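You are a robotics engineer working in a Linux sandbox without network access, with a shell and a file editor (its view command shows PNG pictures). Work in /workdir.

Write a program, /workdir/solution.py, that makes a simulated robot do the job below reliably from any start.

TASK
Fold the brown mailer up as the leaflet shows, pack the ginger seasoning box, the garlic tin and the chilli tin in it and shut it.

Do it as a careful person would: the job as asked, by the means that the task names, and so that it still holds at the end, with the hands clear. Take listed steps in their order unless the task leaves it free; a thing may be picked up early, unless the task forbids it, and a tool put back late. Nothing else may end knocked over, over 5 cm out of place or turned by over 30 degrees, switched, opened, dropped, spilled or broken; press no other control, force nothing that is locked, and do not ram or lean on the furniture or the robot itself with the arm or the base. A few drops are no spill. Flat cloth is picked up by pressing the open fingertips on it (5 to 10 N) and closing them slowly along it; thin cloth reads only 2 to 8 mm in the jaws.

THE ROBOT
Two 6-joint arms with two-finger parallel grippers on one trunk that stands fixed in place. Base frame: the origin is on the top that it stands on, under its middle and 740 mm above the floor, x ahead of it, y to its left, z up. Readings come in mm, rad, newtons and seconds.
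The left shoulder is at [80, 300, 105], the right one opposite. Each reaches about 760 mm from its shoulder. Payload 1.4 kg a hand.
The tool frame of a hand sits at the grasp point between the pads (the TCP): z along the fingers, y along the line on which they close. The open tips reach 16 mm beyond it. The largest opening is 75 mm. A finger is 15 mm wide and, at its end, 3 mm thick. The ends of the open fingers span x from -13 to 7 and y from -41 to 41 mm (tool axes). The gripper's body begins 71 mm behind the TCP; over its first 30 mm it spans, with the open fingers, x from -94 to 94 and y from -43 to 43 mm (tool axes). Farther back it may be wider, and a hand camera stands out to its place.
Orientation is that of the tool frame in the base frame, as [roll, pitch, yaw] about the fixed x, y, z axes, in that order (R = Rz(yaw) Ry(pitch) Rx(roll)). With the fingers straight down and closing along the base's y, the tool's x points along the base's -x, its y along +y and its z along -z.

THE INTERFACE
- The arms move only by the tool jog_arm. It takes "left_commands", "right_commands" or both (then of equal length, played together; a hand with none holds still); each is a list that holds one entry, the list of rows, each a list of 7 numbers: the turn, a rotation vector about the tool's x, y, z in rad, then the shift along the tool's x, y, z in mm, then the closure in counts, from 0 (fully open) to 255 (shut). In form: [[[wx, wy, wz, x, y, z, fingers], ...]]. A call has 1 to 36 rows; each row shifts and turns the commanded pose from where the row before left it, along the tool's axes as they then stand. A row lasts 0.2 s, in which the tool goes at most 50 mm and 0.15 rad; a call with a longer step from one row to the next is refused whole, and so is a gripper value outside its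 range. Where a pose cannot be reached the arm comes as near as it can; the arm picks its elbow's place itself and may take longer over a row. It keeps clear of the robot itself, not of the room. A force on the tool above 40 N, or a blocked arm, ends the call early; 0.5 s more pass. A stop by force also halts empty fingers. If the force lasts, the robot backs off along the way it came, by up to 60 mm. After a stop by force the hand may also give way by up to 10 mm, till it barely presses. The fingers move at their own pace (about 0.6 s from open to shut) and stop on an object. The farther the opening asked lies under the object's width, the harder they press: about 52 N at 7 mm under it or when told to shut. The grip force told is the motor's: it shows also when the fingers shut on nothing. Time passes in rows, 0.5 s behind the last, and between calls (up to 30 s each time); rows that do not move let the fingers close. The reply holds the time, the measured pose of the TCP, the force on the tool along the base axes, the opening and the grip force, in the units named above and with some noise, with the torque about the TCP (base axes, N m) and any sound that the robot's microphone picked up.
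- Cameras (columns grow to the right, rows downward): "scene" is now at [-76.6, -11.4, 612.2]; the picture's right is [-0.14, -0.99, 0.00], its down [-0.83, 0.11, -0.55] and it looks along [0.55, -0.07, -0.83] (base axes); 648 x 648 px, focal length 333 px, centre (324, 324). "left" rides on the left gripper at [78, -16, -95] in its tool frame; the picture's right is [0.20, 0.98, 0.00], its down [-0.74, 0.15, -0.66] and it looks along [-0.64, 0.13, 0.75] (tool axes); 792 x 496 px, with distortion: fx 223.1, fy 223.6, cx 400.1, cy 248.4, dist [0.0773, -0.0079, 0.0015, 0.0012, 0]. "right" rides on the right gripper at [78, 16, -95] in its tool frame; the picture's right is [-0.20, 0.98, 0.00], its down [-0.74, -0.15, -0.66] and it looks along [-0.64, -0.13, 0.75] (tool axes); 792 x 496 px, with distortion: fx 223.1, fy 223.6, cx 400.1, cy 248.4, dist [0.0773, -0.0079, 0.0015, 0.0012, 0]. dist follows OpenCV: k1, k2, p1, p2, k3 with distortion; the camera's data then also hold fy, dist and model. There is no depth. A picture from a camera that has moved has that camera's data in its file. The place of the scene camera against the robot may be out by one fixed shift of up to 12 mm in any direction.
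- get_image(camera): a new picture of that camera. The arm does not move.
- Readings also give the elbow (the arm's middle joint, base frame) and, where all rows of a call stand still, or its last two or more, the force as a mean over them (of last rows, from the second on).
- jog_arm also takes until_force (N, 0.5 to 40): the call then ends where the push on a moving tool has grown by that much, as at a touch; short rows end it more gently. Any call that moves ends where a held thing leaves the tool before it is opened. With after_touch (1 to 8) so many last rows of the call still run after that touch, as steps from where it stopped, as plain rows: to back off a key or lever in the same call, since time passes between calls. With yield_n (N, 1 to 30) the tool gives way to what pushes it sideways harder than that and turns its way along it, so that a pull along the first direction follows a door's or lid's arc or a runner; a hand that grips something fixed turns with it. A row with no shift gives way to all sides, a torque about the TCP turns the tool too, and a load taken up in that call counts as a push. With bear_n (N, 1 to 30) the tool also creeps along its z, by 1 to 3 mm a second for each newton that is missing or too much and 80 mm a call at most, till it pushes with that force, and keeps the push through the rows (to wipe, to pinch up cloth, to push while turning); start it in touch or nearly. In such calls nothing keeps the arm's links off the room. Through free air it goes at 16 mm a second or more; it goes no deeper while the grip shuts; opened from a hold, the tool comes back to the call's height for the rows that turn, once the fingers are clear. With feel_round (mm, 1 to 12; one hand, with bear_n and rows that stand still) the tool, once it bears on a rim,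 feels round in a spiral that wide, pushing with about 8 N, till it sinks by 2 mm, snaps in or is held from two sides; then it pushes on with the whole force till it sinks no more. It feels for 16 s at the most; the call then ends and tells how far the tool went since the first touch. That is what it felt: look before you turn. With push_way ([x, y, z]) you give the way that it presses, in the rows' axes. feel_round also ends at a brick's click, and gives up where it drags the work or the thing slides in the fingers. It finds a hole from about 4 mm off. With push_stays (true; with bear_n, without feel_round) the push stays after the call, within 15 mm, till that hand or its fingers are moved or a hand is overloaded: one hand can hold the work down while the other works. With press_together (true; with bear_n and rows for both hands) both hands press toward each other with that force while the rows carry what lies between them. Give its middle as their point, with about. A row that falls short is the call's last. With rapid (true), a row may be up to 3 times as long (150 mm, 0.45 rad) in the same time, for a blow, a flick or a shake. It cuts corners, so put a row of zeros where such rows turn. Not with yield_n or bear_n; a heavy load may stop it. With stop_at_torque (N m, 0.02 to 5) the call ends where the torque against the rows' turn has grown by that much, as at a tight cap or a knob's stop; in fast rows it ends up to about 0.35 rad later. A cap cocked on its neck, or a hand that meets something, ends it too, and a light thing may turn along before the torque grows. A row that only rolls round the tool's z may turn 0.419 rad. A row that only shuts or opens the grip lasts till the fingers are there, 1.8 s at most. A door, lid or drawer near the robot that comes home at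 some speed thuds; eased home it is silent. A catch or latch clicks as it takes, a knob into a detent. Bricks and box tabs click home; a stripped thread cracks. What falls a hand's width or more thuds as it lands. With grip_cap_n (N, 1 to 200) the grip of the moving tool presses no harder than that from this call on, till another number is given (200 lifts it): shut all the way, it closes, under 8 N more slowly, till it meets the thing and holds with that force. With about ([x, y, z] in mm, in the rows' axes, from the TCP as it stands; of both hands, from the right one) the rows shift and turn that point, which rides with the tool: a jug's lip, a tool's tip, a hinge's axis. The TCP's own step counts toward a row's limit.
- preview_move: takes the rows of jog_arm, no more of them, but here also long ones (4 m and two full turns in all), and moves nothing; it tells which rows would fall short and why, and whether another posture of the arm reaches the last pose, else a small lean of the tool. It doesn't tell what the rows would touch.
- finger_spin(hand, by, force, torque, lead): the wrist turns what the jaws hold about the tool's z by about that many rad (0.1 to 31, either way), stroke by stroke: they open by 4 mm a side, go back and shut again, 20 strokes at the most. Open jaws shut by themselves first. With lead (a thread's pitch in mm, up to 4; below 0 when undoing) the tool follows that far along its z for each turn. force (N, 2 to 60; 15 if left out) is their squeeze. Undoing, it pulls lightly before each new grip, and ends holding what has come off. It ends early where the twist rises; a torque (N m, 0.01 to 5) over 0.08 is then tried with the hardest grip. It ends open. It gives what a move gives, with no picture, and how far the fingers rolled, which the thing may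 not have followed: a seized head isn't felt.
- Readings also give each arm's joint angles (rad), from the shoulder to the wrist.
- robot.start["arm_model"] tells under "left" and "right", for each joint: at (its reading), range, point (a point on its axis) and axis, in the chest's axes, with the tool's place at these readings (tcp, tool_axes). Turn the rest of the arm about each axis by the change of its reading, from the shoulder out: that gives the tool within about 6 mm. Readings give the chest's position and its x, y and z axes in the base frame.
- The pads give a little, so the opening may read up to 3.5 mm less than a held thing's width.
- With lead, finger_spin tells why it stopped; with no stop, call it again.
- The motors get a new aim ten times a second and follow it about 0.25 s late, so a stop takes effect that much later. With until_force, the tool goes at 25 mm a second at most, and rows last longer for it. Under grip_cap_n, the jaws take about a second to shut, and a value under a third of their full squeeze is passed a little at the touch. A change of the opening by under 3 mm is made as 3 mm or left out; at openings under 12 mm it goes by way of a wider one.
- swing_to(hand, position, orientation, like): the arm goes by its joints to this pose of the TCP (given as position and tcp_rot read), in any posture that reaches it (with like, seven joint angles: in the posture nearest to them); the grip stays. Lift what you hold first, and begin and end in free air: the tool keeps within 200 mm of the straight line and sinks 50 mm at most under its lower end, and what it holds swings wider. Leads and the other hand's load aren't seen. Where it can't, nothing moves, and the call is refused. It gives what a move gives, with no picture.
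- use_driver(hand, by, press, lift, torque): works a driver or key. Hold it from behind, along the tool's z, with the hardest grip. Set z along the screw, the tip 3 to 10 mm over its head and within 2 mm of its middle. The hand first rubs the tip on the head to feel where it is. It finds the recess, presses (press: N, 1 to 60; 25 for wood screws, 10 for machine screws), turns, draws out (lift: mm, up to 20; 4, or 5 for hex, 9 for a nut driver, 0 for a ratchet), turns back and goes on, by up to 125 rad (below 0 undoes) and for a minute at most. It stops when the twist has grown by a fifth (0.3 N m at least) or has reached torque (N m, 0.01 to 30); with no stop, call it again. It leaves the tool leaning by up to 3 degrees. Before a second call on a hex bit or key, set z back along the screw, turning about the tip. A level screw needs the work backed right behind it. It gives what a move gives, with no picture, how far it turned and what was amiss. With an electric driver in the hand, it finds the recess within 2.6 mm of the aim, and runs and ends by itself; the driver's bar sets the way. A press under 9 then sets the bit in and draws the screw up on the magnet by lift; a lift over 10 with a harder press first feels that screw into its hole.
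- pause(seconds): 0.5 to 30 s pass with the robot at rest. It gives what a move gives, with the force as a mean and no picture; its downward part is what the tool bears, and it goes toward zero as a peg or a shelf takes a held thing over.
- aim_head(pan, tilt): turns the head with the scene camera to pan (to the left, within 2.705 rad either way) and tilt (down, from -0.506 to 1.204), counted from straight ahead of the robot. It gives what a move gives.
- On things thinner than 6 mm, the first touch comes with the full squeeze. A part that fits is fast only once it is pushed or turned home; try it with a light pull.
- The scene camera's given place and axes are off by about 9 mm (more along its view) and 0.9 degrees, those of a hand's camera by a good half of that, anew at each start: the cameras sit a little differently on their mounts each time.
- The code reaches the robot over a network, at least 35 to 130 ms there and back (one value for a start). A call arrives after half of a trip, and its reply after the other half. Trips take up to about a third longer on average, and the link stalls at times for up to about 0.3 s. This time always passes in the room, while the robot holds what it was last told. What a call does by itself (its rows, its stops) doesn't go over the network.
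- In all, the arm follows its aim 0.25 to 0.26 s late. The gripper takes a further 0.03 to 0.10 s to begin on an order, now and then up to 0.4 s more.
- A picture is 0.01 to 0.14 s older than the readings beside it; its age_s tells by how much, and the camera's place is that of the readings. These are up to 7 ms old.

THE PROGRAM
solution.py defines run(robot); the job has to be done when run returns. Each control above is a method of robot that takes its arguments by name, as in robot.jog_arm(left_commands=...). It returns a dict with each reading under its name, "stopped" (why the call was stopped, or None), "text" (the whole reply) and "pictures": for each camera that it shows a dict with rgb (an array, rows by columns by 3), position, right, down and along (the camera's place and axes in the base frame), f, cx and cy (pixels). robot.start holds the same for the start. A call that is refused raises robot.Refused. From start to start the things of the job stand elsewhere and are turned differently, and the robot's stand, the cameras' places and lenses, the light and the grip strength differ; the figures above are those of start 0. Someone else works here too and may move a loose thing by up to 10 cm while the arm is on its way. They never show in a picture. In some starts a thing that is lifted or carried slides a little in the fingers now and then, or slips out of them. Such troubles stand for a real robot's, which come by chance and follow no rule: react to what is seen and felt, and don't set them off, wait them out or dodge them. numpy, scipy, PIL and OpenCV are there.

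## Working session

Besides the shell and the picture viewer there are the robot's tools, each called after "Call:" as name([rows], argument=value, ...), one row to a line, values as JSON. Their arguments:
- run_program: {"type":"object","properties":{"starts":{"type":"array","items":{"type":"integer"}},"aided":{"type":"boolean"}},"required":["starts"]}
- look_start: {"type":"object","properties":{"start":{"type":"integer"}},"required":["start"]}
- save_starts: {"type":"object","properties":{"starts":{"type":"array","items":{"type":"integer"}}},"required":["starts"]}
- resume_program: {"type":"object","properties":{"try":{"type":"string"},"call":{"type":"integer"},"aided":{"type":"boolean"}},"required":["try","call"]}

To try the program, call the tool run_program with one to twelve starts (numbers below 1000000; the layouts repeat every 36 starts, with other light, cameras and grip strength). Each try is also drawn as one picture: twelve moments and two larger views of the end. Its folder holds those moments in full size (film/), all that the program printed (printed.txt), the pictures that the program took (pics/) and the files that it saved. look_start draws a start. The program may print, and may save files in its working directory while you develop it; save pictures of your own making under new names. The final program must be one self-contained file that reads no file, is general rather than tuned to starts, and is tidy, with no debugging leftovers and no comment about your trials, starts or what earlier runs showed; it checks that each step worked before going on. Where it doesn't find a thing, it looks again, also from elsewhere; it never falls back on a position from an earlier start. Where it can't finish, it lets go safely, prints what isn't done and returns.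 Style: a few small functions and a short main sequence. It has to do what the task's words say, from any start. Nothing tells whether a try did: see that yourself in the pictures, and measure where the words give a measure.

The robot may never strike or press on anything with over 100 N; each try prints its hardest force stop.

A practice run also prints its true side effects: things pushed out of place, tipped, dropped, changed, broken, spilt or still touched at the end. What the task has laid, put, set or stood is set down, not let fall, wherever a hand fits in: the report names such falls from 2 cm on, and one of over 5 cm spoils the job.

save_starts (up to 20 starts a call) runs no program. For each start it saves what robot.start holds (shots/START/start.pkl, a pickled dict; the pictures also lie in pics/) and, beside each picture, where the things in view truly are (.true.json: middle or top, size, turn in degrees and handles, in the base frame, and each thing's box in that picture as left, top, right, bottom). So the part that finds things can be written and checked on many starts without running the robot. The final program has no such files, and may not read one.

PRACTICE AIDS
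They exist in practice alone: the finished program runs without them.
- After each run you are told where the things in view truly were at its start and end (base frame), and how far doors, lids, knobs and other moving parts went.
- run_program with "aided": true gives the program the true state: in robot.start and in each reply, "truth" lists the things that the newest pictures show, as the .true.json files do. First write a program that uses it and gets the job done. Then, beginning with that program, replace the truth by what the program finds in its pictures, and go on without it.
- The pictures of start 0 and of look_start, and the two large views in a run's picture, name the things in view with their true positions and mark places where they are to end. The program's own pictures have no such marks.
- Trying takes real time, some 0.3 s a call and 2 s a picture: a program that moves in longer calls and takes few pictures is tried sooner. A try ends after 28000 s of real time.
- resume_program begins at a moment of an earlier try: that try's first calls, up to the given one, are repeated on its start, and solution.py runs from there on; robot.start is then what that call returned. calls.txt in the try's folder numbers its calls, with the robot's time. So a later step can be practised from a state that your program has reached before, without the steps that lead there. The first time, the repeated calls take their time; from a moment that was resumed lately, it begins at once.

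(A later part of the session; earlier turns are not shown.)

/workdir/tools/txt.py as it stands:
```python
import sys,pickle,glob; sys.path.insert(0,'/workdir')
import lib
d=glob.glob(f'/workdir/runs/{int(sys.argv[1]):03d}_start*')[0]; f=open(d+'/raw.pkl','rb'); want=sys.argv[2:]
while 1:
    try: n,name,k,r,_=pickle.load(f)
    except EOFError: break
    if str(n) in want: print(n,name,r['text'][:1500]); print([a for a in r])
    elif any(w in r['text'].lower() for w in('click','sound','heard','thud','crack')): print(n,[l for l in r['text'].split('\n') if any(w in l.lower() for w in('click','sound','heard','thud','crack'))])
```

```bash
cd /workdir && cat src/e_rig.py src/f_skills.py src/z_dev.py spy.py
```

```text
# ---------------------------------------------------------------- moving

TIP = 16.0
OPEN, SHUT = 75.0, 0.0


def lean(toward, degrees, camera):
    """Tool axes: fingers down with the camera on the given side, then leant to point toward a way."""
    return turn(unit(np.cross(toward, Z)), degrees) @ frame(-Z, camera)


def tip_at(point, R, opening, finger=0):
    """The goal that puts one fingertip (+1, -1: on that side of the tool's y; 0: their middle) at a point."""
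    return point - R @ vec(0, finger * opening / 2, TIP), R, opening


class Rig:
    """The robot, moved in true poses."""

    def __init__(self, robot):
        self.robot = robot
        self.arms = {hand: Arm(hand, robot.start) for hand in HANDS}
        self.sightings = []

    def take(self, reply):
        for arm in self.arms.values():
            arm.read(reply)
        return reply

    def play(self, plans, hold=0, **options):
        """Runs each hand's list of (joint angles, opening). Gives why it ended early, or None."""
        count = max(map(len, plans.values())) + hold
        for first in range(0, count, 36):
            rows = {hand + '_commands': [[self.arms[hand].row(*plan[min(i, len(plan) - 1)])
                                          for i in range(first, min(first + 36, count))]]
                    for hand, plan in plans.items()}
            reply = self.take(self.robot.jog_arm(**rows, **options))
            if reply['stopped'] or 'out of reach' in reply['text']:
                for hand in HANDS if reply['stopped'] else plans:
                    self.arms[hand].forget_aim()
                return reply['stopped'] or 'out of reach'
        return None

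    def move(self, paths, pace=30, **options):
        """Takes each hand through its goals (place, axes, opening) in straight lines, pace mm to a row."""
        plans = {hand: [] for hand in paths}
        last = {hand: self.arms[hand].goal for hand in paths}
        for goals in zip(*paths.values()):
            steps = {hand: (p - last[hand][0], log(last[hand][1].T @ R), opening - last[hand][2])
                     for hand, (p, R, opening) in zip(paths, goals)}
            count = 1 + int(max(max(np.linalg.norm(shift), 330 * np.linalg.norm(spin), abs(change) / 2)
                                for shift, spin, change in steps.values()) / pace)
            for hand, (shift, spin, change) in steps.items():
                p, R, opening = last[hand]
                for s in np.arange(1, count + 1) / count:
                    q, room = self.arms[hand].joints(p + shift * s, R @ rot(spin * s))
                    if room < 0:
                        raise Failed(f'the {hand} arm cannot reach {np.round(p + shift * s)}')
                    plans[hand].append((q, opening + change * s))
            last = dict(zip(paths, goals))
        return self.play(plans, **options)

    def swing(self, goals, floor=60):
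        """Takes each hand to its goal by its joints, with the tool no lower than floor on the way."""
        plans = {}
        for hand, (p, R, opening) in goals.items():
            arm = self.arms[hand]
            q, room = arm.joints(p, R)
            if room < 0:
                raise Failed(f'the {hand} arm cannot reach {np.round(p)}')
            arm.trim = arm.trim / 2
            low = min(floor, p[2], arm.goal[0][2])
            plans[hand], last = [], arm.goal
            fine = [arm.pose(arm.aim + (q - arm.aim) * s) for s in np.linspace(0, 1, 150)]
            for place, axes in fine:
                place[2] = max(place[2], low)
            for (place, axes), (ahead, then) in zip(fine, fine[1:]):
                if np.linalg.norm(ahead - last[0]) > 40 or np.linalg.norm(log(then.T @ last[1])) > 0.115:
                    plans[hand].append((arm.joints(place, axes)[0], opening))
                    last = place, axes
            plans[hand].append((q, opening))
        return self.play(plans, hold=1)

    def reach(self, hand, goals, tolerance, pace=30):
        """Moves a hand through free air, and pushes its joints the last bit to their aim."""
        arm = self.arms[hand]
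        self.move({hand: goals}, pace, hold=2)
        for _ in range(3):
            (p, R), (aim, axes, _) = arm.pose(), arm.goal
            if np.linalg.norm(p - aim + TIP * (R - axes)[:, 2]) < tolerance:
                break
            arm.trim = np.clip(arm.trim + 0.8 * (arm.aim - arm.q), -0.03, 0.03)
            self.play({hand: [(arm.aim, arm.opening)]}, hold=1)

    def choose(self, hand, paths):
        """The first of some paths that the arm can follow without meeting the robot."""
        arm = self.arms[hand]
        for goals in paths:
            joints, room = zip(*(arm.joints(p, R) for p, R, _ in goals))
            if min(room) > 0.04:
                poses = [arm.told] + [fk(hand, q)[:2] for q in joints]
                rows = [[*map(float, log(R0.T @ R)), *map(float, R0.T @ (p - p0)), 128]
                        for (p0, R0), (p, R) in zip(poses, poses[1:])]
                if self.robot.preview_move(**{hand + '_commands': [rows]})['text'].startswith('every'):
                    return goals
        raise Failed(f'the {hand} arm finds no way to reach the place')

    def view(self, camera):
        picture = self.robot.get_image(camera=camera)['pictures'][camera]
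        if camera in HANDS:
            return View(picture, *self.arms[camera].camera(), self.arms.values())
        axes = np.array([picture[k] for k in ('right', 'down', 'along')])
        return View(picture, vec(*picture['position']), axes, self.arms.values())

    def aim_head(self, point):
        self.take(self.robot.aim_head(pan=float(np.arctan2(point[1], point[0] + 100)), tilt=float(
            np.clip(np.arctan2(610, np.hypot(point[0] + 80, point[1])), 0, 1.2))))

    def park(self, *hands):
        self.swing({hand: (vec(300, 300 * SIDE[hand], 300), lean(X, 45, -X), OPEN) for hand in hands}, 150)


# ---------------------------------------------------------------- calibrating

def survey_poses(arm, box, count):
    """Poses with widely differing wrist angles from which the hand camera sees the blank."""
    random, found = np.random.default_rng(0), []
    for _ in range(4000):
        p = box.middle + random.uniform((-90, -160, 80), (120, 160, 190))
        R = lean(heading(random.uniform(0, 360)), random.uniform(0, 48), heading(random.uniform(0, 360)))
        q, room = arm.joints(p, R)
        place, axes = arm.camera(q)
        wrist = p + R @ WRIST
        if (room > 0.2 and q[1] > -0.2 and axes[2, 2] < -0.5 and wrist[1] * SIDE[arm.hand] > -60
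                and min(np.hypot(*point[:2]) for point in (p, place, wrist)) > 160
                and np.hypot(*(wrist - base_of(arm.hand))[:2]) > 170
                and np.linalg.norm(place - axes[2] * place[2] / axes[2, 2] - box.middle) < 110):
            found.append((q, (p, R, OPEN)))
    chosen = found[:1]
    while found and len(chosen) < count:
        chosen.append(max(found, key=lambda a: min(np.linalg.norm(a[0] - b[0]) for b in chosen)))
    return [goal for _, goal in sorted(chosen, key=lambda a: a[0][5])]


def adjust(rig, box):
    """Fits both arms' errors and the blank's place to where the hand cameras found themselves."""
    places = 1 + max(sighting[0] for sighting in rig.sightings)

    def residuals(x):
        for arm, error in zip(rig.arms.values(), x[:30].reshape(2, 15)):
            arm.set_error(error)
        parts = [x[:30] / np.tile(ARM_ERROR, 2)]
        for index, hand, q, state, place, axes in rig.sightings:
            shift = x[30 + 3 * index:][:3]
            middle, R = vec(*state[:2], 0), turn(Z, shift[2])
            p, A = rig.arms[hand].camera(q)
            parts += [(middle + R @ (place - middle) + vec(*shift[:2], 0) - p) / 0.9,
                      np.degrees(log(A.T @ axes @ R.T)) / 0.3]
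        return np.concatenate(parts + [x[30:] / 50])

    x = solve(residuals, np.zeros(30 + 3 * places), (100, 10, 4, 2, 2), slice(30, None))
    box.state[:3] = rig.sightings[-1][3][:3] + x[-3:]
    return np.median(abs(residuals(x)[30:]))


def calibrate(rig, box, hands, count=7):
    """Looks at the flat blank from several poses of each hand, to learn the arms' errors and its place."""
    index = 1 + max((sighting[0] for sighting in rig.sightings), default=-1)
    for hand in hands:
        before = len(rig.sightings)
        for goal in survey_poses(rig.arms[hand], box, count):
            rig.swing({hand: goal}, 80)
            view = rig.view(hand)
            _, share, matched = fit([view], box.state, np.zeros(19), (20, 5), (30, 25, 15, 15, 8, 4, 2.5))
            if share > 0.6 and matched > 80:
                rig.sightings.append((index, hand, rig.arms[hand].q, box.state.copy(), view.place, view.axes))
        rig.park(hand)
        if len(rig.sightings) < before + count // 2:
            raise Failed(f'the {hand} camera does not see the blank well enough')
    return adjust(rig, box)


# ---------------------------------------------------------------- handling
# At the folding place the front wall faces the robot, so v grows toward the right hand.

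WALL = 63.5
SET = 28  # rows for which a fold is held, so that the card keeps it
SIGN = {'left': '-', 'right': '+'}


def backed(goal, by, way=None):
    """The same goal, drawn back along the fingers (or shifted along a way)."""
    p, R, opening = goal
    return p + by * (-R[:, 2] if way is None else way), R, opening


def room_for(arm, goals):
    return min(arm.joints(p, R)[1] for p, R, _ in goals)


def corner(R):
    """How far the middle of a leaning fingertip lies above its lower corner."""
    return 7 * abs(R[2, 0]) * Z


def outward(box, hand, degrees=0):
    """The level way from the box to a hand's side, or turned from there toward the front."""
    a = np.radians(degrees)
    return box.way(np.sin(a), -SIDE[hand] * np.cos(a), 0)


def stand_by(rig, box, *hands):
    """Takes hands to the side, where they are clear of the box and their cameras see it."""
    goals = {}
    for hand in hands:
        out = outward(box, hand, 45)
        place = vec(max(box.middle[0] - 40, 240), SIDE[hand] * max(270 + SIDE[hand] * box.middle[1], 250), 170)
        goals[hand] = place, lean(-out, 10, out), OPEN
    rig.swing(goals, 120)


def hold(rig, hand, box, u, v, tilt, opening=SHUT, swivel=0):
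    """Presses the base down with the fingertips, the hand leaning off to its own side."""
    arm, out = rig.arms[hand], outward(box, hand, swivel)
    R, point = lean(-out, tilt, out), box.at(u, -SIDE[hand] * v, CARD)
    goal = tip_at(point + corner(R), R, opening)
    rig.swing({hand: backed(backed(goal, 60), 60, Z)})
    rig.reach(hand, [backed(goal, 50, Z), backed(goal, 5, Z)], 3)
    rig.move({hand: [goal, arm.pressing(goal, -18 * Z, point)]}, 5)
    return goal


def let_go(rig, hand, goal):
    rig.move({hand: [backed(goal, 3, Z)]}, 8)
    rig.move({hand: [backed(goal, 50, Z), backed(backed(goal, 70), 70, Z)]})


def lever(rig, hand, box, panel, along, R, lean_in):
    """One fingertip presses into the crease, the other shuts on the flap's edge, and the hand leans in."""
    arm, (_, point, flat, _) = rig.arms[hand], PANELS[panel]
    way = box.way(*flat)
    pivot = box.at(*(point - 2 * flat)[:2] + along * abs(flat[1::-1]), CARD)
    inner = -np.sign(R[:, 1] @ way)

    def on_pivot(angle, opening, up=0):
        return tip_at(pivot + corner(R) + up * Z, turn(np.cross(way, Z), angle) @ R, opening, inner)

    def pressing(angle, gap, opening):
        return *arm.pressing(on_pivot(angle, gap), -18 * Z, pivot)[:2], opening

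    wide = min(WALL * np.cos(np.radians(box[panel])) + 10, OPEN)
    rig.swing({hand: on_pivot(-2, wide, 70)})
    rig.reach(hand, [on_pivot(-2, wide, 4)], 1.5)
    rig.move({hand: [on_pivot(-2, wide), pressing(-2, wide, wide)]}, 5)
    rig.play({hand: [(arm.aim, SHUT)]}, hold=4, grip_cap_n=22)
    gap = arm.gap
    lean_in *= gap > 15
    rig.move({hand: [pressing(a, gap, SHUT) for a in np.linspace(0, lean_in, 6)[1:]]}, 20)
    arm.opening = wide = min(gap + 12, OPEN)
    rig.move({hand: [on_pivot(lean_in, wide, 3), on_pivot(lean_in / 2, OPEN, 12), on_pivot(0, OPEN, 80)]},
             grip_cap_n=200)


def fold_back(rig, box):
    """The left hand forks the overhanging lid and lifts it; then it grips it and bears the back wall down."""
    arm, inward = rig.arms['left'], box.way(0, 1, 0)

    def fork(back, lid, opening, clear=0, v=-86, push=0, press=0):
        state = box.bent({'back': back, 'lid': lid})
        up, along = state.way(0, 0, 1, 'lid'), state.way(1, 0, 0, 'lid')
        point = state.at(-146, v, -clear, 'lid')
        R = frame(inward + along * np.interp(back, (0, 100), (0, 0.5))
                  + up * np.interp(back, (0, 105, 160), (-0.36, 0, 0.45)), along)
        return arm.pressing(tip_at(point, R, opening, -np.sign(R[:, 1] @ up)), push * up - press * Z, point)

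    holder = hold(rig, 'right', box, 25, 25, 45, swivel=45)
    start = box['back']
    rig.swing({'left': backed(fork(start, 0, 70, 14, -185), 60, Z)})
    rig.move({'left': [fork(start, 0, 70, 14, -185), fork(start, 0, 70, 14)]}, 20)
    rig.move({'left': [fork(a, 5, np.interp(a, (0, 100), (70, 20)), push=a / 45)
                       for a in np.linspace(start, 105, 9)]}, 22)
    rig.move({'left': [fork(112, -12, SHUT, push=3)]}, 5, hold=4, grip_cap_n=25)
    rig.move({'left': [fork(124, -22, SHUT, push=4)]}, 10)
    rig.move({'left': [fork(124, -22, SHUT, push=2.5, press=4)]}, 10)
    let_go(rig, 'right', holder)
    stand_by(rig, box, 'right')
    rig.move({'left': [fork(back, -20, SHUT, push=1, press=press) for back, press in ((134, 6), (142, 12), (147, 24))]}, 8, hold=SET)
    rig.move({'left': [fork(back, lid, SHUT) for back, lid in ((140, -20), (125, -12), (105, -5), (94, 0))]}, 15)
    rig.move({'left': [fork(92, 0, 50, 25), fork(92, 0, 50, 25, -190)]}, grip_cap_n=200)


def on_front(rig, hand, box, angle, opening, press=0):
    """The goal that has the top of the front wall between the fingers, with the hand leaning off to its side."""
    state, out = box.bent({'front': angle}), outward(box, hand)
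    R = frame(state.way(-1, 0, 0, 'front') - out * np.tan(np.radians(34)), out)
    point = state.at(95, -SIDE[hand] * 52, CARD / 2, 'front')
    return rig.arms[hand].pressing(tip_at(point, R, opening), -press * Z, point)


def grip_front(rig, hand, box, angle):
    """Holds the mailer by its front wall, at the given angle, and presses it on the table."""
    goal = on_front(rig, hand, box, box['front'], 40)
    rig.swing({hand: backed(goal, 90, Z)}, 130)
    rig.reach(hand, [goal], 3)
    rig.move({hand: [on_front(rig, hand, box, box['front'], SHUT)]}, hold=3)
    tilt_front(rig, hand, box, angle)


def tilt_front(rig, hand, box, angle):
    rig.move({hand: [on_front(rig, hand, box, a, SHUT, 10) for a in np.linspace(box['front'], angle, 3)]}, 8)
    box['front'] = angle


def release_front(rig, hand, box):
    goal = on_front(rig, hand, box, box['front'], 40)
    rig.move({hand: [(*goal[:2], SHUT), goal, backed(goal, 90, Z)]}, 20)


def fold_front_ear(rig, box, hand):
    """One finger leads the ear round its crease; then the jaws press it toward the wall."""
    s, out = -SIDE[hand], outward(box, hand)
    inward, down = box.way(0, 0, 1, 'front'), box.way(-1, 0, 0, 'front')

    def path(tilt, slant):
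        def at(n, e, opening):
            R = frame(down - out * np.tan(np.radians(tilt)) + inward * np.tan(np.radians(slant)), out)
            return tip_at(box.at(86, s * (95 + e), n, 'front'), R, opening, np.sign(R[:, 1] @ inward))

        return [backed(at(-26, 36, SHUT), 70, Z), at(-26, 36, SHUT), at(0, 36, SHUT), at(24, 27, 26), at(36, 2, 44),
                at(34, -24, 38), at(26, -30, 27), at(44, -26, 46), at(56, 0, 58), backed(at(56, 10, 60), 80, Z)]

    goals = rig.choose(hand, [path(tilt, slant) for slant in (0, -10, -18) for tilt in (20, 10, 30)])
    rig.swing({hand: goals[0]}, 130)
    rig.move({hand: goals[1:7]}, 12, hold=SET)
    rig.move({hand: goals[7:]}, 18)


def fold_back_ear(rig, box, hand):
    """A fingertip sweeps a back ear in and well past square."""
    arm, s, ear = rig.arms[hand], -SIDE[hand], 'back ear' + SIGN[hand]

    def path(first):
        def on_ear(angle, off=0, push=0):
            state = box.bent({ear: angle})
            out = outward(box, hand, np.interp(angle, (40, 140), (first, 40)))
            R = lean(-out, 56, np.cross(out, Z) * s)
            point = state.at(-71, s * 137, -6 - off, ear)
            return arm.pressing(tip_at(point, R, SHUT), push * state.way(0, 0, 1, ear), point)

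        start = min(box[ear], 90)
        return ([backed(on_ear(start, 18), 70), on_ear(start, 18)]
                + [on_ear(a, push=a / 90) for a in np.linspace(start, 150, 8)]
                + [on_ear(a) for a in (125, 95, 65)] + [backed(on_ear(60, 8), 70)])

    goals = rig.choose(hand, map(path, (0, 10, 20, 30)))
    rig.swing({hand: goals[0]})
    rig.move({hand: goals[1:10]}, 16, hold=SET)
    rig.move({hand: goals[10:]}, 20)


def raise_back(rig, box, hand):
    """A fingertip behind the root of a wing nudges the back wall upright."""
    def path(swivel):
        out = outward(box, hand, swivel)
        R = lean(-out, 45, np.cross(out, Z) * -SIDE[hand])

        def behind(angle, v, off):
            state = box.bent({'back': angle, 'lid': 0})
            return tip_at(state.at(-160, -SIDE[hand] * v, -6 - off, 'lid'), R, SHUT)

        start = behind(box['back'], 175, 25)
        return [backed(start, 30), behind(box['back'], 98, 25), behind(80, 98, 0), behind(97, 98, 0),
                behind(70, 98, 15), behind(70, 180, 15)]

    goals = rig.choose(hand, map(path, (0, 10, 20)))
    rig.swing({hand: goals[0]}, 130)
    rig.move({hand: goals[:4]}, 15, hold=2)
    rig.move({hand: goals[4:]}, 20)


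def roll_side(rig, box, hand):
    """A finger gets under a side flap and raises it; the jaws straddle its top and squeeze it home."""
    s, arm = -SIDE[hand], rig.arms[hand]
    out = outward(box, hand)

    def at(v, h, tilt, opening=SHUT, push=(0, 0)):
        R = turn(np.cross(-out, Z), tilt) @ lean(box.way(-1, 0, 0), np.interp(tilt, (0, 45), (20, 0)), box.way(1, 0, 0))
        point = box.at(10, s * v, h)
        goal = tip_at(point + corner(R), R, opening, -np.sign(R[:, 1] @ out))
        return arm.pressing(goal, -push[0] * out - push[1] * Z, point)

    def astride(angle, radius, outer_v, outer_h, push=(0, 0)):
        v, h = 96 - radius * np.sin(np.radians(angle)), 65 + radius * np.cos(np.radians(angle))
        return at(v, h, np.degrees(np.arctan2(h - outer_h, outer_v - v)), np.hypot(outer_v - v, h - outer_h), push)

    rig.swing({hand: at(250, 70, 50)})
    rig.reach(hand, [at(250, 7, 50)], 2)
    rig.move({hand: [at(212, 7, 50)]}, 12)
    rig.move({hand: [at(98 + r * np.cos(np.radians(a)), r * np.sin(np.radians(a)), 50, push=(a / 50, 0))
                     for a, r in ((12, 100), (25, 101), (38, 103), (50, 104))]
              + [at(135, 98, 50, 50, (1, 0)), at(100, 106, 50, 60, (1, 0)), astride(30, 42, 110, 56, (2, 0))]}, 15)
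    rig.move({hand: [astride(55, 36, 106, 52, (1, 2)), astride(80, 32, 104, 50, (0, 3)), astride(110, 30, 103, 46, (0, 3))]}, 8)
    rig.move({hand: [astride(145, 32, 102, 38, (0, 3)), astride(170, 38, 101, 27, (0, 1))]}, 8)
    rig.play({hand: [(arm.aim, SHUT)]}, hold=5)
    rig.move({hand: [at(78, 24, 0, 35), at(78, 100, 0, 35)]}, 15)

def I(v): return '('+','.join(str(int(round(x))) for x in v)+')'
"""Development harness: logs every call, keeps pictures with their arm states, checkpoints."""
import os, sys, pickle, time, traceback, copy
import lib
from lib import *
np.set_printoptions(precision=1,suppress=True,linewidth=220)
import re
_m=re.search(r'start(\d+)',os.getcwd()); START=int(_m.group(1)) if _m else -1
def I(v): return '('+','.join(str(int(round(x))) for x in v)+')'
TN={'front wall':'front','back wall':'back','lid':'lid','tuck flap':'tuck'}
for s,n in(('right','+'),('left','-')):
    TN.update({s+' front ear':'front ear'+n,s+' back ear':'back ear'+n,s+' outer wall':'outer'+n,s+' wall top':'top'+n,s+' inner wall':'inner'+n,s+' lid wing':'wing'+n,s+' wing':'wing'+n})
SH={n:(''.join(w[0] for w in n.rstrip('+-').split()) if 'ear' in n else n.rstrip('+-')[:2])+(n[-1] if n[-1] in '+-' else '') for n in NAMES}
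class Spy:
    def __init__(s,robot):
        s.robot=robot; s.start=robot.start; s.Refused=robot.Refused; s.n=0; s.truth={}; s.fresh=set(); s.raw=open('raw.pkl','ab'); s.rig=None; s.clock=0; s.f=open('log.txt','a'); s.note(s.start); s.t0=time.time()
    def note(s,r):
        if r.get('truth') is not None:
            s.fresh={TN.get(t['name'].replace('brown mailer ','')) for t in r['truth']}
            for t in r['truth']: s.truth[t['name'].replace('brown mailer ','')]=t
        s.clock=r.get('clock',s.clock)
    def __getattr__(s,name):
        def call(**k):
            r=getattr(s.robot,name)(**k); s.n+=1; s.note(r)
            pickle.dump((s.n,name,k,{a:b for a,b in r.items() if a!='pictures'},{h:(a.told,a.aim) for h,a in s.rig.arms.items()} if s.rig else None),s.raw); s.raw.flush()
            extra=[l[:150] for l in r['text'].split('\n') if l and not l.startswith(('clock','left_','right_','chest','head pan')) and 'joints allow' not in l and 'stops so far' not in l and 'as much as was asked' not in l and 'picture' not in l.lower()[:40] and not l.startswith('stopped in')]
            if extra and name!='get_image' and not r['text'].startswith('every'): s.log('   TEXT',extra)
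            return r
        return call
    def log(s,*a): print(*a,file=s.f,flush=True)
    def true_state(s):
        b=s.truth.get('brown mailer'); st=np.zeros(19)
        if b: st[:3]=*b['centre'][:2],b['yaw']-90
        for n,t in s.truth.items():
            if n in TN and 'now' in t: st[2+NAMES.index(TN[n])]=t['now']
        return st
    def ang(s):
        b=s.truth.get('brown mailer')
        if not b: return ''
        return f"T{I(b['centre'])}{(b['yaw']-90)%360:.0f}"+(f" t{b['tilt']}" if b['tilt'] else '')+' '+show(s.true_state(),s.fresh)
def show(st,fresh=NAMES): return ' '.join(f"{SH[n]}{'=' if n in fresh else '?'}{a:.0f}" for n,a in zip(NAMES[1:],st[3:]) if abs(a)>1.4)
class DRig(Rig):
    tag=''; loud=True
    def play(s,plans,**k):
        goal={h:s.arms[h].pose(p[-1][0])[0] for h,p in plans.items()}
        r=Rig.play(s,plans,**k)
        if s.loud or r:
            o=f"#{s.robot.n} {s.tag}"
            for h in plans:
                a=s.arms[h]; p,R=a.pose(); o+=f" {h[0].upper()}{I(p+R[:,2]*TIP)} e{I(p-goal[h])} F{I(a.force)} g{a.gap:.0f}"
            s.robot.log(o,'STOP '+r[:60] if r else '','|',s.robot.ang())
        return r
    def view(s,camera):
        v=Rig.view(s,camera); os.makedirs('v',exist_ok=True)
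        w=copy.copy(v); w.light=w.brown=None; w.rgb=cv2.imencode('.png',v.rgb)[1]; w.hidden=cv2.imencode('.png',v.hidden)[1]
        w.truth=s.robot.true_state(); w.all=dict(s.robot.truth); w.camera=camera; w.tag=s.tag; w.arms=copy.deepcopy(s.arms); w.box=copy.deepcopy(getattr(s,'box',None))
        pickle.dump(w,open(f'v/{s.robot.n:04d}.pkl','wb'))
        return v
    def say(s,*a): s.robot.log(f'#{s.robot.n} t={s.robot.clock:.0f}',*a,'|',s.robot.ang())
    def mark(s,name):
        d={k:v for k,v in s.__dict__.items() if k not in('robot','move')}
        pickle.dump((d,s.robot.n,s.robot.truth),open(f'mark_{name}.pkl','wb')); s.say('MARK',name)
def load_view(f):
    w=pickle.load(open(f,'rb')); hid=cv2.imdecode(w.hidden,0)
    v=View(dict(rgb=cv2.imdecode(w.rgb,1),f=w.f[0],fy=w.f[1],cx=w.centre[0],cy=w.centre[1],dist=w.lens),w.place,w.axes,w.arms.values())
    for k in('truth','all','camera','tag','arms','box'): setattr(v,k,getattr(w,k))
    return v
def begin(robot,mark=None):
    spy=Spy(robot)
    if mark:
        d,n,truth=pickle.load(open(mark,'rb')); rig=DRig.__new__(DRig); rig.__dict__.update(d); rig.robot=spy; spy.n=n; spy.truth={**truth,**spy.truth}
    else: rig=DRig(spy)
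    spy.rig=rig
    return rig
def guarded(f):
    def run(robot):
        try: f(robot)
        except Exception: print(traceback.format_exc()[-700:])
    return run
def draw(view,state,k=1,mask=.0):
    im=(view.rgb*(1-mask*view.hidden[...,None])).astype(np.uint8); im=cv2.resize(im,None,fx=k,fy=k,interpolation=cv2.INTER_CUBIC)
    if state is not None:
        _,_,px,_,oc=outline(view,state)
        for p,o in zip(px,oc): cv2.circle(im,tuple(np.int32(((p+.5)*k-.5)*16).tolist()),14,(0,80,255) if o else (255,0,0),-1,cv2.LINE_AA,4)
    return im
def resume(robot,mark):
    rig=begin(robot,mark)
    for a in rig.arms.values():
        if not hasattr(a,'trim'): a.trim=np.zeros(6)
    if not hasattr(rig,'off'):
        rig.off=rig.box.state[:3]-rig.robot.true_state()[:3]; rig.off[2]=(rig.off[2]+180)%360-180
        if getattr(lib,'DRY',0): rig.off*=0
    if getattr(lib,'DRY',0):
        for h,a in rig.arms.items(): robot.P[h]=[*a.told,a.opening]
    return rig
def sync(rig,box,cam='scene'):
    if cam: rig.view(cam)
    if getattr(lib,'DRY',0): return True
    box.state[:]=rig.robot.true_state(); box.state[:3]+=rig.off; box.state[2]%=360
    return True
def stepwise(rig,pics=()):
    mv=DRig.move; n=[0]
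    def move(paths,pace=30,**k):
        (h,gs),=paths.items()
        for x in gs:
            r=mv(rig,{h:[x]},pace,**k); n[0]+=1
            if n[0] in pics: rig.view('scene')
        return r
    rig.move=move
```

Call:
resume_program(try="039_start20", call=215, aided=true)

```text
start 20: the program ran to its end; ended at 537 s after 35 calls; force stops 0; side effects: none; picture: runs/041_start20/film.png
truly, at the start (base frame, mm): brown mailer middle [246.0, 115.0, 2.0], turned 105.0 degrees; ginger seasoning box middle [297.0, 403.0, 17.0], turned 33.0 degrees; brown mailer inside top [243.0, 114.0, 3.0], turned 105.0 degrees; garlic tin middle [248.0, 478.0, 17.0], turned 33.0 degrees; chilli tin middle [199.0, 553.0, 17.0], turned 33.0 degrees; brown mailer right front ear middle [300.0, 253.0, 2.0], turned to -0.0 degrees (shut 90.0, open 0.0); brown mailer front wall middle [331.0, 137.0, 2.0], turned to 0.0 degrees (shut 90.0, open 0.0); brown mailer right outer wall middle [213.0, 241.0, 2.0], turned to -0.0 degrees (shut 90.0, open 0.0); brown mailer right wall top middle [204.0, 274.0, 2.0], turned to 0.0 degrees (shut 90.0, open 0.0); brown mailer right inner wall middle [196.0, 307.0, 2.0], turned to 0.0 degrees (shut 90.0, open 0.0); white prep board middle [248.0, 478.0, 4.0], turned 33.0 degrees; brown mailer left inner wall middle [297.0, -78.0, 2.0], turned to 0.0 degrees (shut 90.0, open 0.0); brown mailer left wall top middle [288.0, -44.0, 2.0], turned to 0.0 degrees (shut 90.0, open 0.0); brown mailer left front ear middle [361.0, 21.0, 2.0], turned to -0.0 degrees (shut 90.0, open 0.0); brown mailer right back ear middle [132.0, 209.0, 2.0], turned to 0.0 degrees (shut 90.0, open 0.0); brown mailer left outer wall middle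 [280.0, -11.0, 2.0], turned to -0.0 degrees (shut 90.0, open 0.0)
truly, at the end (base frame, mm): brown mailer middle [291.0, 10.0, 2.0], turned -82.0 degrees; ginger seasoning box middle [300.0, 404.0, 17.0], turned 34.0 degrees; brown mailer inside top [295.0, 11.0, 3.0], turned -82.0 degrees; garlic tin middle [250.0, 479.0, 17.0], turned 34.0 degrees; chilli tin middle [200.0, 554.0, 17.0], turned 34.0 degrees; brown mailer left inner wall middle [263.0, 207.0, 8.0], turned to 11.1 degrees (shut 90.0, open 0.0); brown mailer left lid wing middle [343.0, 129.0, 119.0], turned to -4.2 degrees (shut 90.0, open 0.0); brown mailer left wall top middle [268.0, 174.0, 2.0], turned to -0.1 degrees (shut 90.0, open 0.0); brown mailer left front ear middle [218.0, 121.0, 32.0], turned to -0.0 degrees (shut 90.0, open 0.0); brown mailer right wall top middle [304.0, -84.0, 65.0], turned to 87.4 degrees (shut 90.0, open 0.0); brown mailer left back ear middle [336.0, 137.0, 31.0], turned to -11.2 degrees (shut 90.0, open 0.0); brown mailer right lid wing middle [372.0, -90.0, 119.0], turned to 1.2 degrees (shut 90.0, open 0.0); brown mailer left outer wall middle [273.0, 139.0, 2.0], turned to 0.3 degrees (shut 90.0, open 0.0); brown mailer right outer wall middle [305.0, -87.0, 33.0], turned to 89.5 degrees (shut 90.0, open 0.0); brown mailer right inner wall middle [304.0, -80.0, 34.0], turned to 91.9 degrees (shut 90.0, open 0.0); brown mailer right back ear middle [336.0, -79.0, 33.0], turned to 89.5 degrees (shut 90.0, open 0.0)
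truly, parts that move: brown mailer right front ear turns from 90 (shut) to 0 (open) degrees: -0 at the start, -0 to 90 on the way, 89.5 at the end; brown mailer front wall turns from 90 (shut) to 0 (open) degrees: 0 at the start, 0 to 88.5 on the way, 88.5 at the end; brown mailer right outer wall turns from 90 (shut) to 0 (open) degrees: -0 at the start, -0 to 90.4 on the way, 89.5 at the end; brown mailer right wall top turns from 90 (shut) to 0 (open) degrees: 0 at the start, 0 to 89.7 on the way, 87.4 at the end; brown mailer right inner wall turns from 90 (shut) to 0 (open) degrees: 0 at the start, 0 to 104.9 on the way, 91.9 at the end; brown mailer left inner wall turns from 90 (shut) to 0 (open) degrees: 0 at the start, 0 to 11.1 on the way, 11.1 at the end; brown mailer left wall top turns from 90 (shut) to 0 (open) degrees: 0 at the start, -0.1 to 0 on the way, -0.1 at the end; brown mailer left front ear turns from 90 (shut) to 0 (open) degrees: -0 at the start, -0 to -0 on the way, -0 at the end
```

```bash
cd /workdir && cut -c1-230 runs/041_start20/log.txt; python3 tools/txt.py 41
```

```text
#217 x L(228,52,36) e(8,-14,9) F(-1,-1,14) g2  | T(292,10,2)188 fr=88 ba=83 li=-6 fe+?90 be+?90 ou+?90 to+=74 in+=105 be-=-11 in-=11 wi-=-4
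#218 x R(303,-84,123) e(-4,1,3) F(-1,-2,-2) g0  | T(292,10,2)188 fr=88 ba=83 li=-6 fe+?90 be+=90 ou+=90 to+=74 in+=105 be-?-11 in-?11 wi-?-4
#219 x R(302,-84,78) e(-5,0,2) F(0,0,1) g0  | T(292,10,2)188 fr=88 ba=83 li=-6 fe+?90 be+=90 ou+=90 to+=74 in+=105 be-?-11 in-?11 wi-?-4
#220 x R(306,-84,75) e(-1,0,-1) F(-2,-1,-1) g0  | T(292,10,2)188 fr=88 ba=83 li=-6 fe+?90 be+=90 ou+=90 to+=74 in+=105 be-?-11 in-?11 wi-?-4
#221 x R(308,-83,75) e(1,1,0) F(-1,-2,0) g0  | T(292,10,2)188 fr=88 ba=83 li=-6 fe+?90 be+=90 ou+=90 to+=74 in+=105 be-?-11 in-?11 wi-?-4
#222 x R(309,-84,76) e(2,0,0) F(0,0,0) g0  | T(292,10,2)188 fr=88 ba=83 li=-6 fe+?90 be+=90 ou+=90 to+=74 in+=105 be-?-11 in-?11 wi-?-4
#223 x R(304,-86,68) e(0,0,1) F(0,0,1) g0  | T(292,10,2)188 fr=88 ba=83 li=-6 fe+?90 be+=90 ou+=90 to+=74 in+=105 be-?-11 in-?11 wi-?-4
#224 x R(303,-86,66) e(3,3,4) F(0,0,10) g0  | T(292,10,2)188 fr=88 ba=83 li=-6 fe+?90 be+=90 ou+=90 to+=77 in+=102 be-?-11 in-?11 wi-?-4
   TEXT ['heard: click, click']
#225 x R(302,-86,65) e(8,8,8) F(0,0,18) g0  | T(292,10,2)188 fr=88 ba=87 li=-6 fe+?90 be+=90 ou+=90 to+=84 in+=96 be-?-11 in-?11 wi-?-4
#226 x R(300,-87,60) e(12,10,9) F(0,0,22) g0  | T(292,10,2)188 fr=88 ba=88 li=-6 fe+?90 be+=90 ou+=90 to+=90 in+=91 be-?-11 in-?11 wi-?-4
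#228 x R(309,-82,123) e(2,2,2) F(-1,0,0) g0  | T(292,10,2)188 fr=88 ba?88 li=-6 fe+=90 be+=90 ou+=90 to+=88 in+=91 be-?-11 in-?11 wi-?-4
#229 x R(253,-260,155) e(-1,-1,1) F(1,0,2) g75  | T(292,10,2)188 fr=88 ba=88 li=-6 fe+=90 be+?90 ou+?90 to+?88 in+=91 be-=-11 in-=11 wi-=-4
#230 t=503 pressed | T(292,10,2)188 fr=88 ba=88 li=-6 fe+=90 be+?90 ou+?90 to+?88 in+=91 be-=-11 in-=11 wi-=-4
#231 x R(304,-85,115) e(-3,0,2) F(-1,-2,-1) g36  | T(292,10,2)188 fr=88 ba?88 li=-6 fe+=90 be+=90 ou+=90 to+=88 in+=91 be-?-11 in-?11 wi-?-4
#232 x R(301,-87,16) e(-6,-1,2) F(-1,0,1) g36  | T(292,10,2)188 fr=88 ba=88 li?-6 fe+=90 be+=90 ou+=90 to+=88 in+=91 be-?-11 in-?11 wi-?-4
#233 x R(304,-86,15) e(-3,-1,1) F(-4,-2,2) g8  | T(292,10,2)188 fr=88 ba=88 li?-6 fe+=90 be+=90 ou+=90 to+=89 in+=92 be-?-11 in-?11 wi-?-4
#234 t=511 squeezed | T(292,10,2)188 fr=88 ba=88 li?-6 fe+=90 be+=90 ou+=90 to+=89 in+=92 be-?-11 in-?11 wi-?-4
#235 x R(308,-84,115) e(0,1,3) F(0,0,-2) g36  | T(292,10,2)188 fr=88 ba?88 li=-6 fe+=90 be+=90 ou+=90 to+=88 in+=92 be-?-11 in-?11 wi-?-4
#236 x R(252,-260,155) e(-2,-1,1) F(1,1,0) g74  | T(292,10,2)188 fr=88 ba=88 li=-6 fe+=90 be+?90 ou+?90 to+?88 in+=92 be-=-11 in-=11 wi-=-4
#237 t=517 free | T(292,10,2)188 fr=88 ba=88 li=-6 fe+=90 be+?90 ou+?90 to+?88 in+=92 be-=-11 in-=11 wi-=-4
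#238 x R(303,-83,123) e(-4,1,3) F(-2,-2,-1) g0  | T(292,10,2)188 fr=88 ba?88 li=-6 fe+=90 be+=90 ou+=90 to+=88 in+=92 be-?-11 in-?11 wi-?-4
#239 x R(302,-83,78) e(-5,1,3) F(2,0,0) g0  | T(292,10,2)188 fr=88 ba?88 li=-6 fe+=90 be+=90 ou+=90 to+=88 in+=92 be-?-11 in-?11 wi-?-4
#240 x R(305,-84,75) e(-2,1,0) F(0,0,0) g0  | T(292,10,2)188 fr=88 ba?88 li=-6 fe+=90 be+=90 ou+=90 to+=88 in+=92 be-?-11 in-?11 wi-?-4
#241 x R(308,-84,75) e(1,1,0) F(-1,-2,-1) g0  | T(292,10,2)188 fr=88 ba=88 li=-6 fe+=90 be+=90 ou+=90 to+=88 in+=92 be-?-11 in-?11 wi-?-4
#242 x R(308,-84,75) e(1,1,0) F(0,1,0) g0  | T(292,10,2)188 fr=88 ba=88 li=-6 fe+=90 be+=90 ou+=90 to+=88 in+=92 be-?-11 in-?11 wi-?-4
#243 x R(302,-87,65) e(2,3,3) F(0,0,10) g0  | T(292,10,2)188 fr=88 ba=88 li?-6 fe+=90 be+=90 ou+=90 to+=88 in+=92 be-?-11 in-?11 wi-?-4
#244 x R(298,-88,60) e(10,9,10) F(0,-1,22) g0  | T(292,10,2)188 fr=88 ba=88 li?-6 fe+=90 be+=90 ou+=90 to+=88 in+=92 be-?-11 in-?11 wi-?-4
#245 x R(309,-84,121) e(2,1,0) F(0,0,0) g0  | T(292,10,2)188 fr=88 ba?88 li=-6 fe+=90 be+=90 ou+=90 to+=88 in+=92 be-?-11 in-?11 wi-?-4
#246 x R(254,-260,156) e(-1,-1,1) F(1,1,1) g75  | T(292,10,2)188 fr=88 ba=88 li=-6 fe+=90 be+?90 ou+?90 to+?88 in+=92 be-=-11 in-=11 wi-=-4
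#247 t=532 pressed | T(292,10,2)188 fr=88 ba=88 li=-6 fe+=90 be+?90 ou+?90 to+?88 in+=92 be-=-11 in-=11 wi-=-4
#248 x L(228,46,130) e(0,-5,0) F(1,0,-1) g40  | T(291,10,2)188 fr=88 ba=88 li=-6 fe+=90 be+?90 ou+?90 to+=87 in+?92 be-=-11 in-?11 wi-=-4
#249 x L(255,278,152) e(0,1,-2) F(0,0,-1) g75  | T(291,10,2)188 fr?88 ba?88 li?-6 fe+=90 be+?90 ou+=90 to+=87 in+=92 be-=-11 in-=11 wi-=-4
#250 t=537 MARK end | T(291,10,2)188 fr?88 ba?88 li?-6 fe+=90 be+?90 ou+=90 to+=87 in+=92 be-=-11 in-=11 wi-=-4
225 ['heard: click, click']
```

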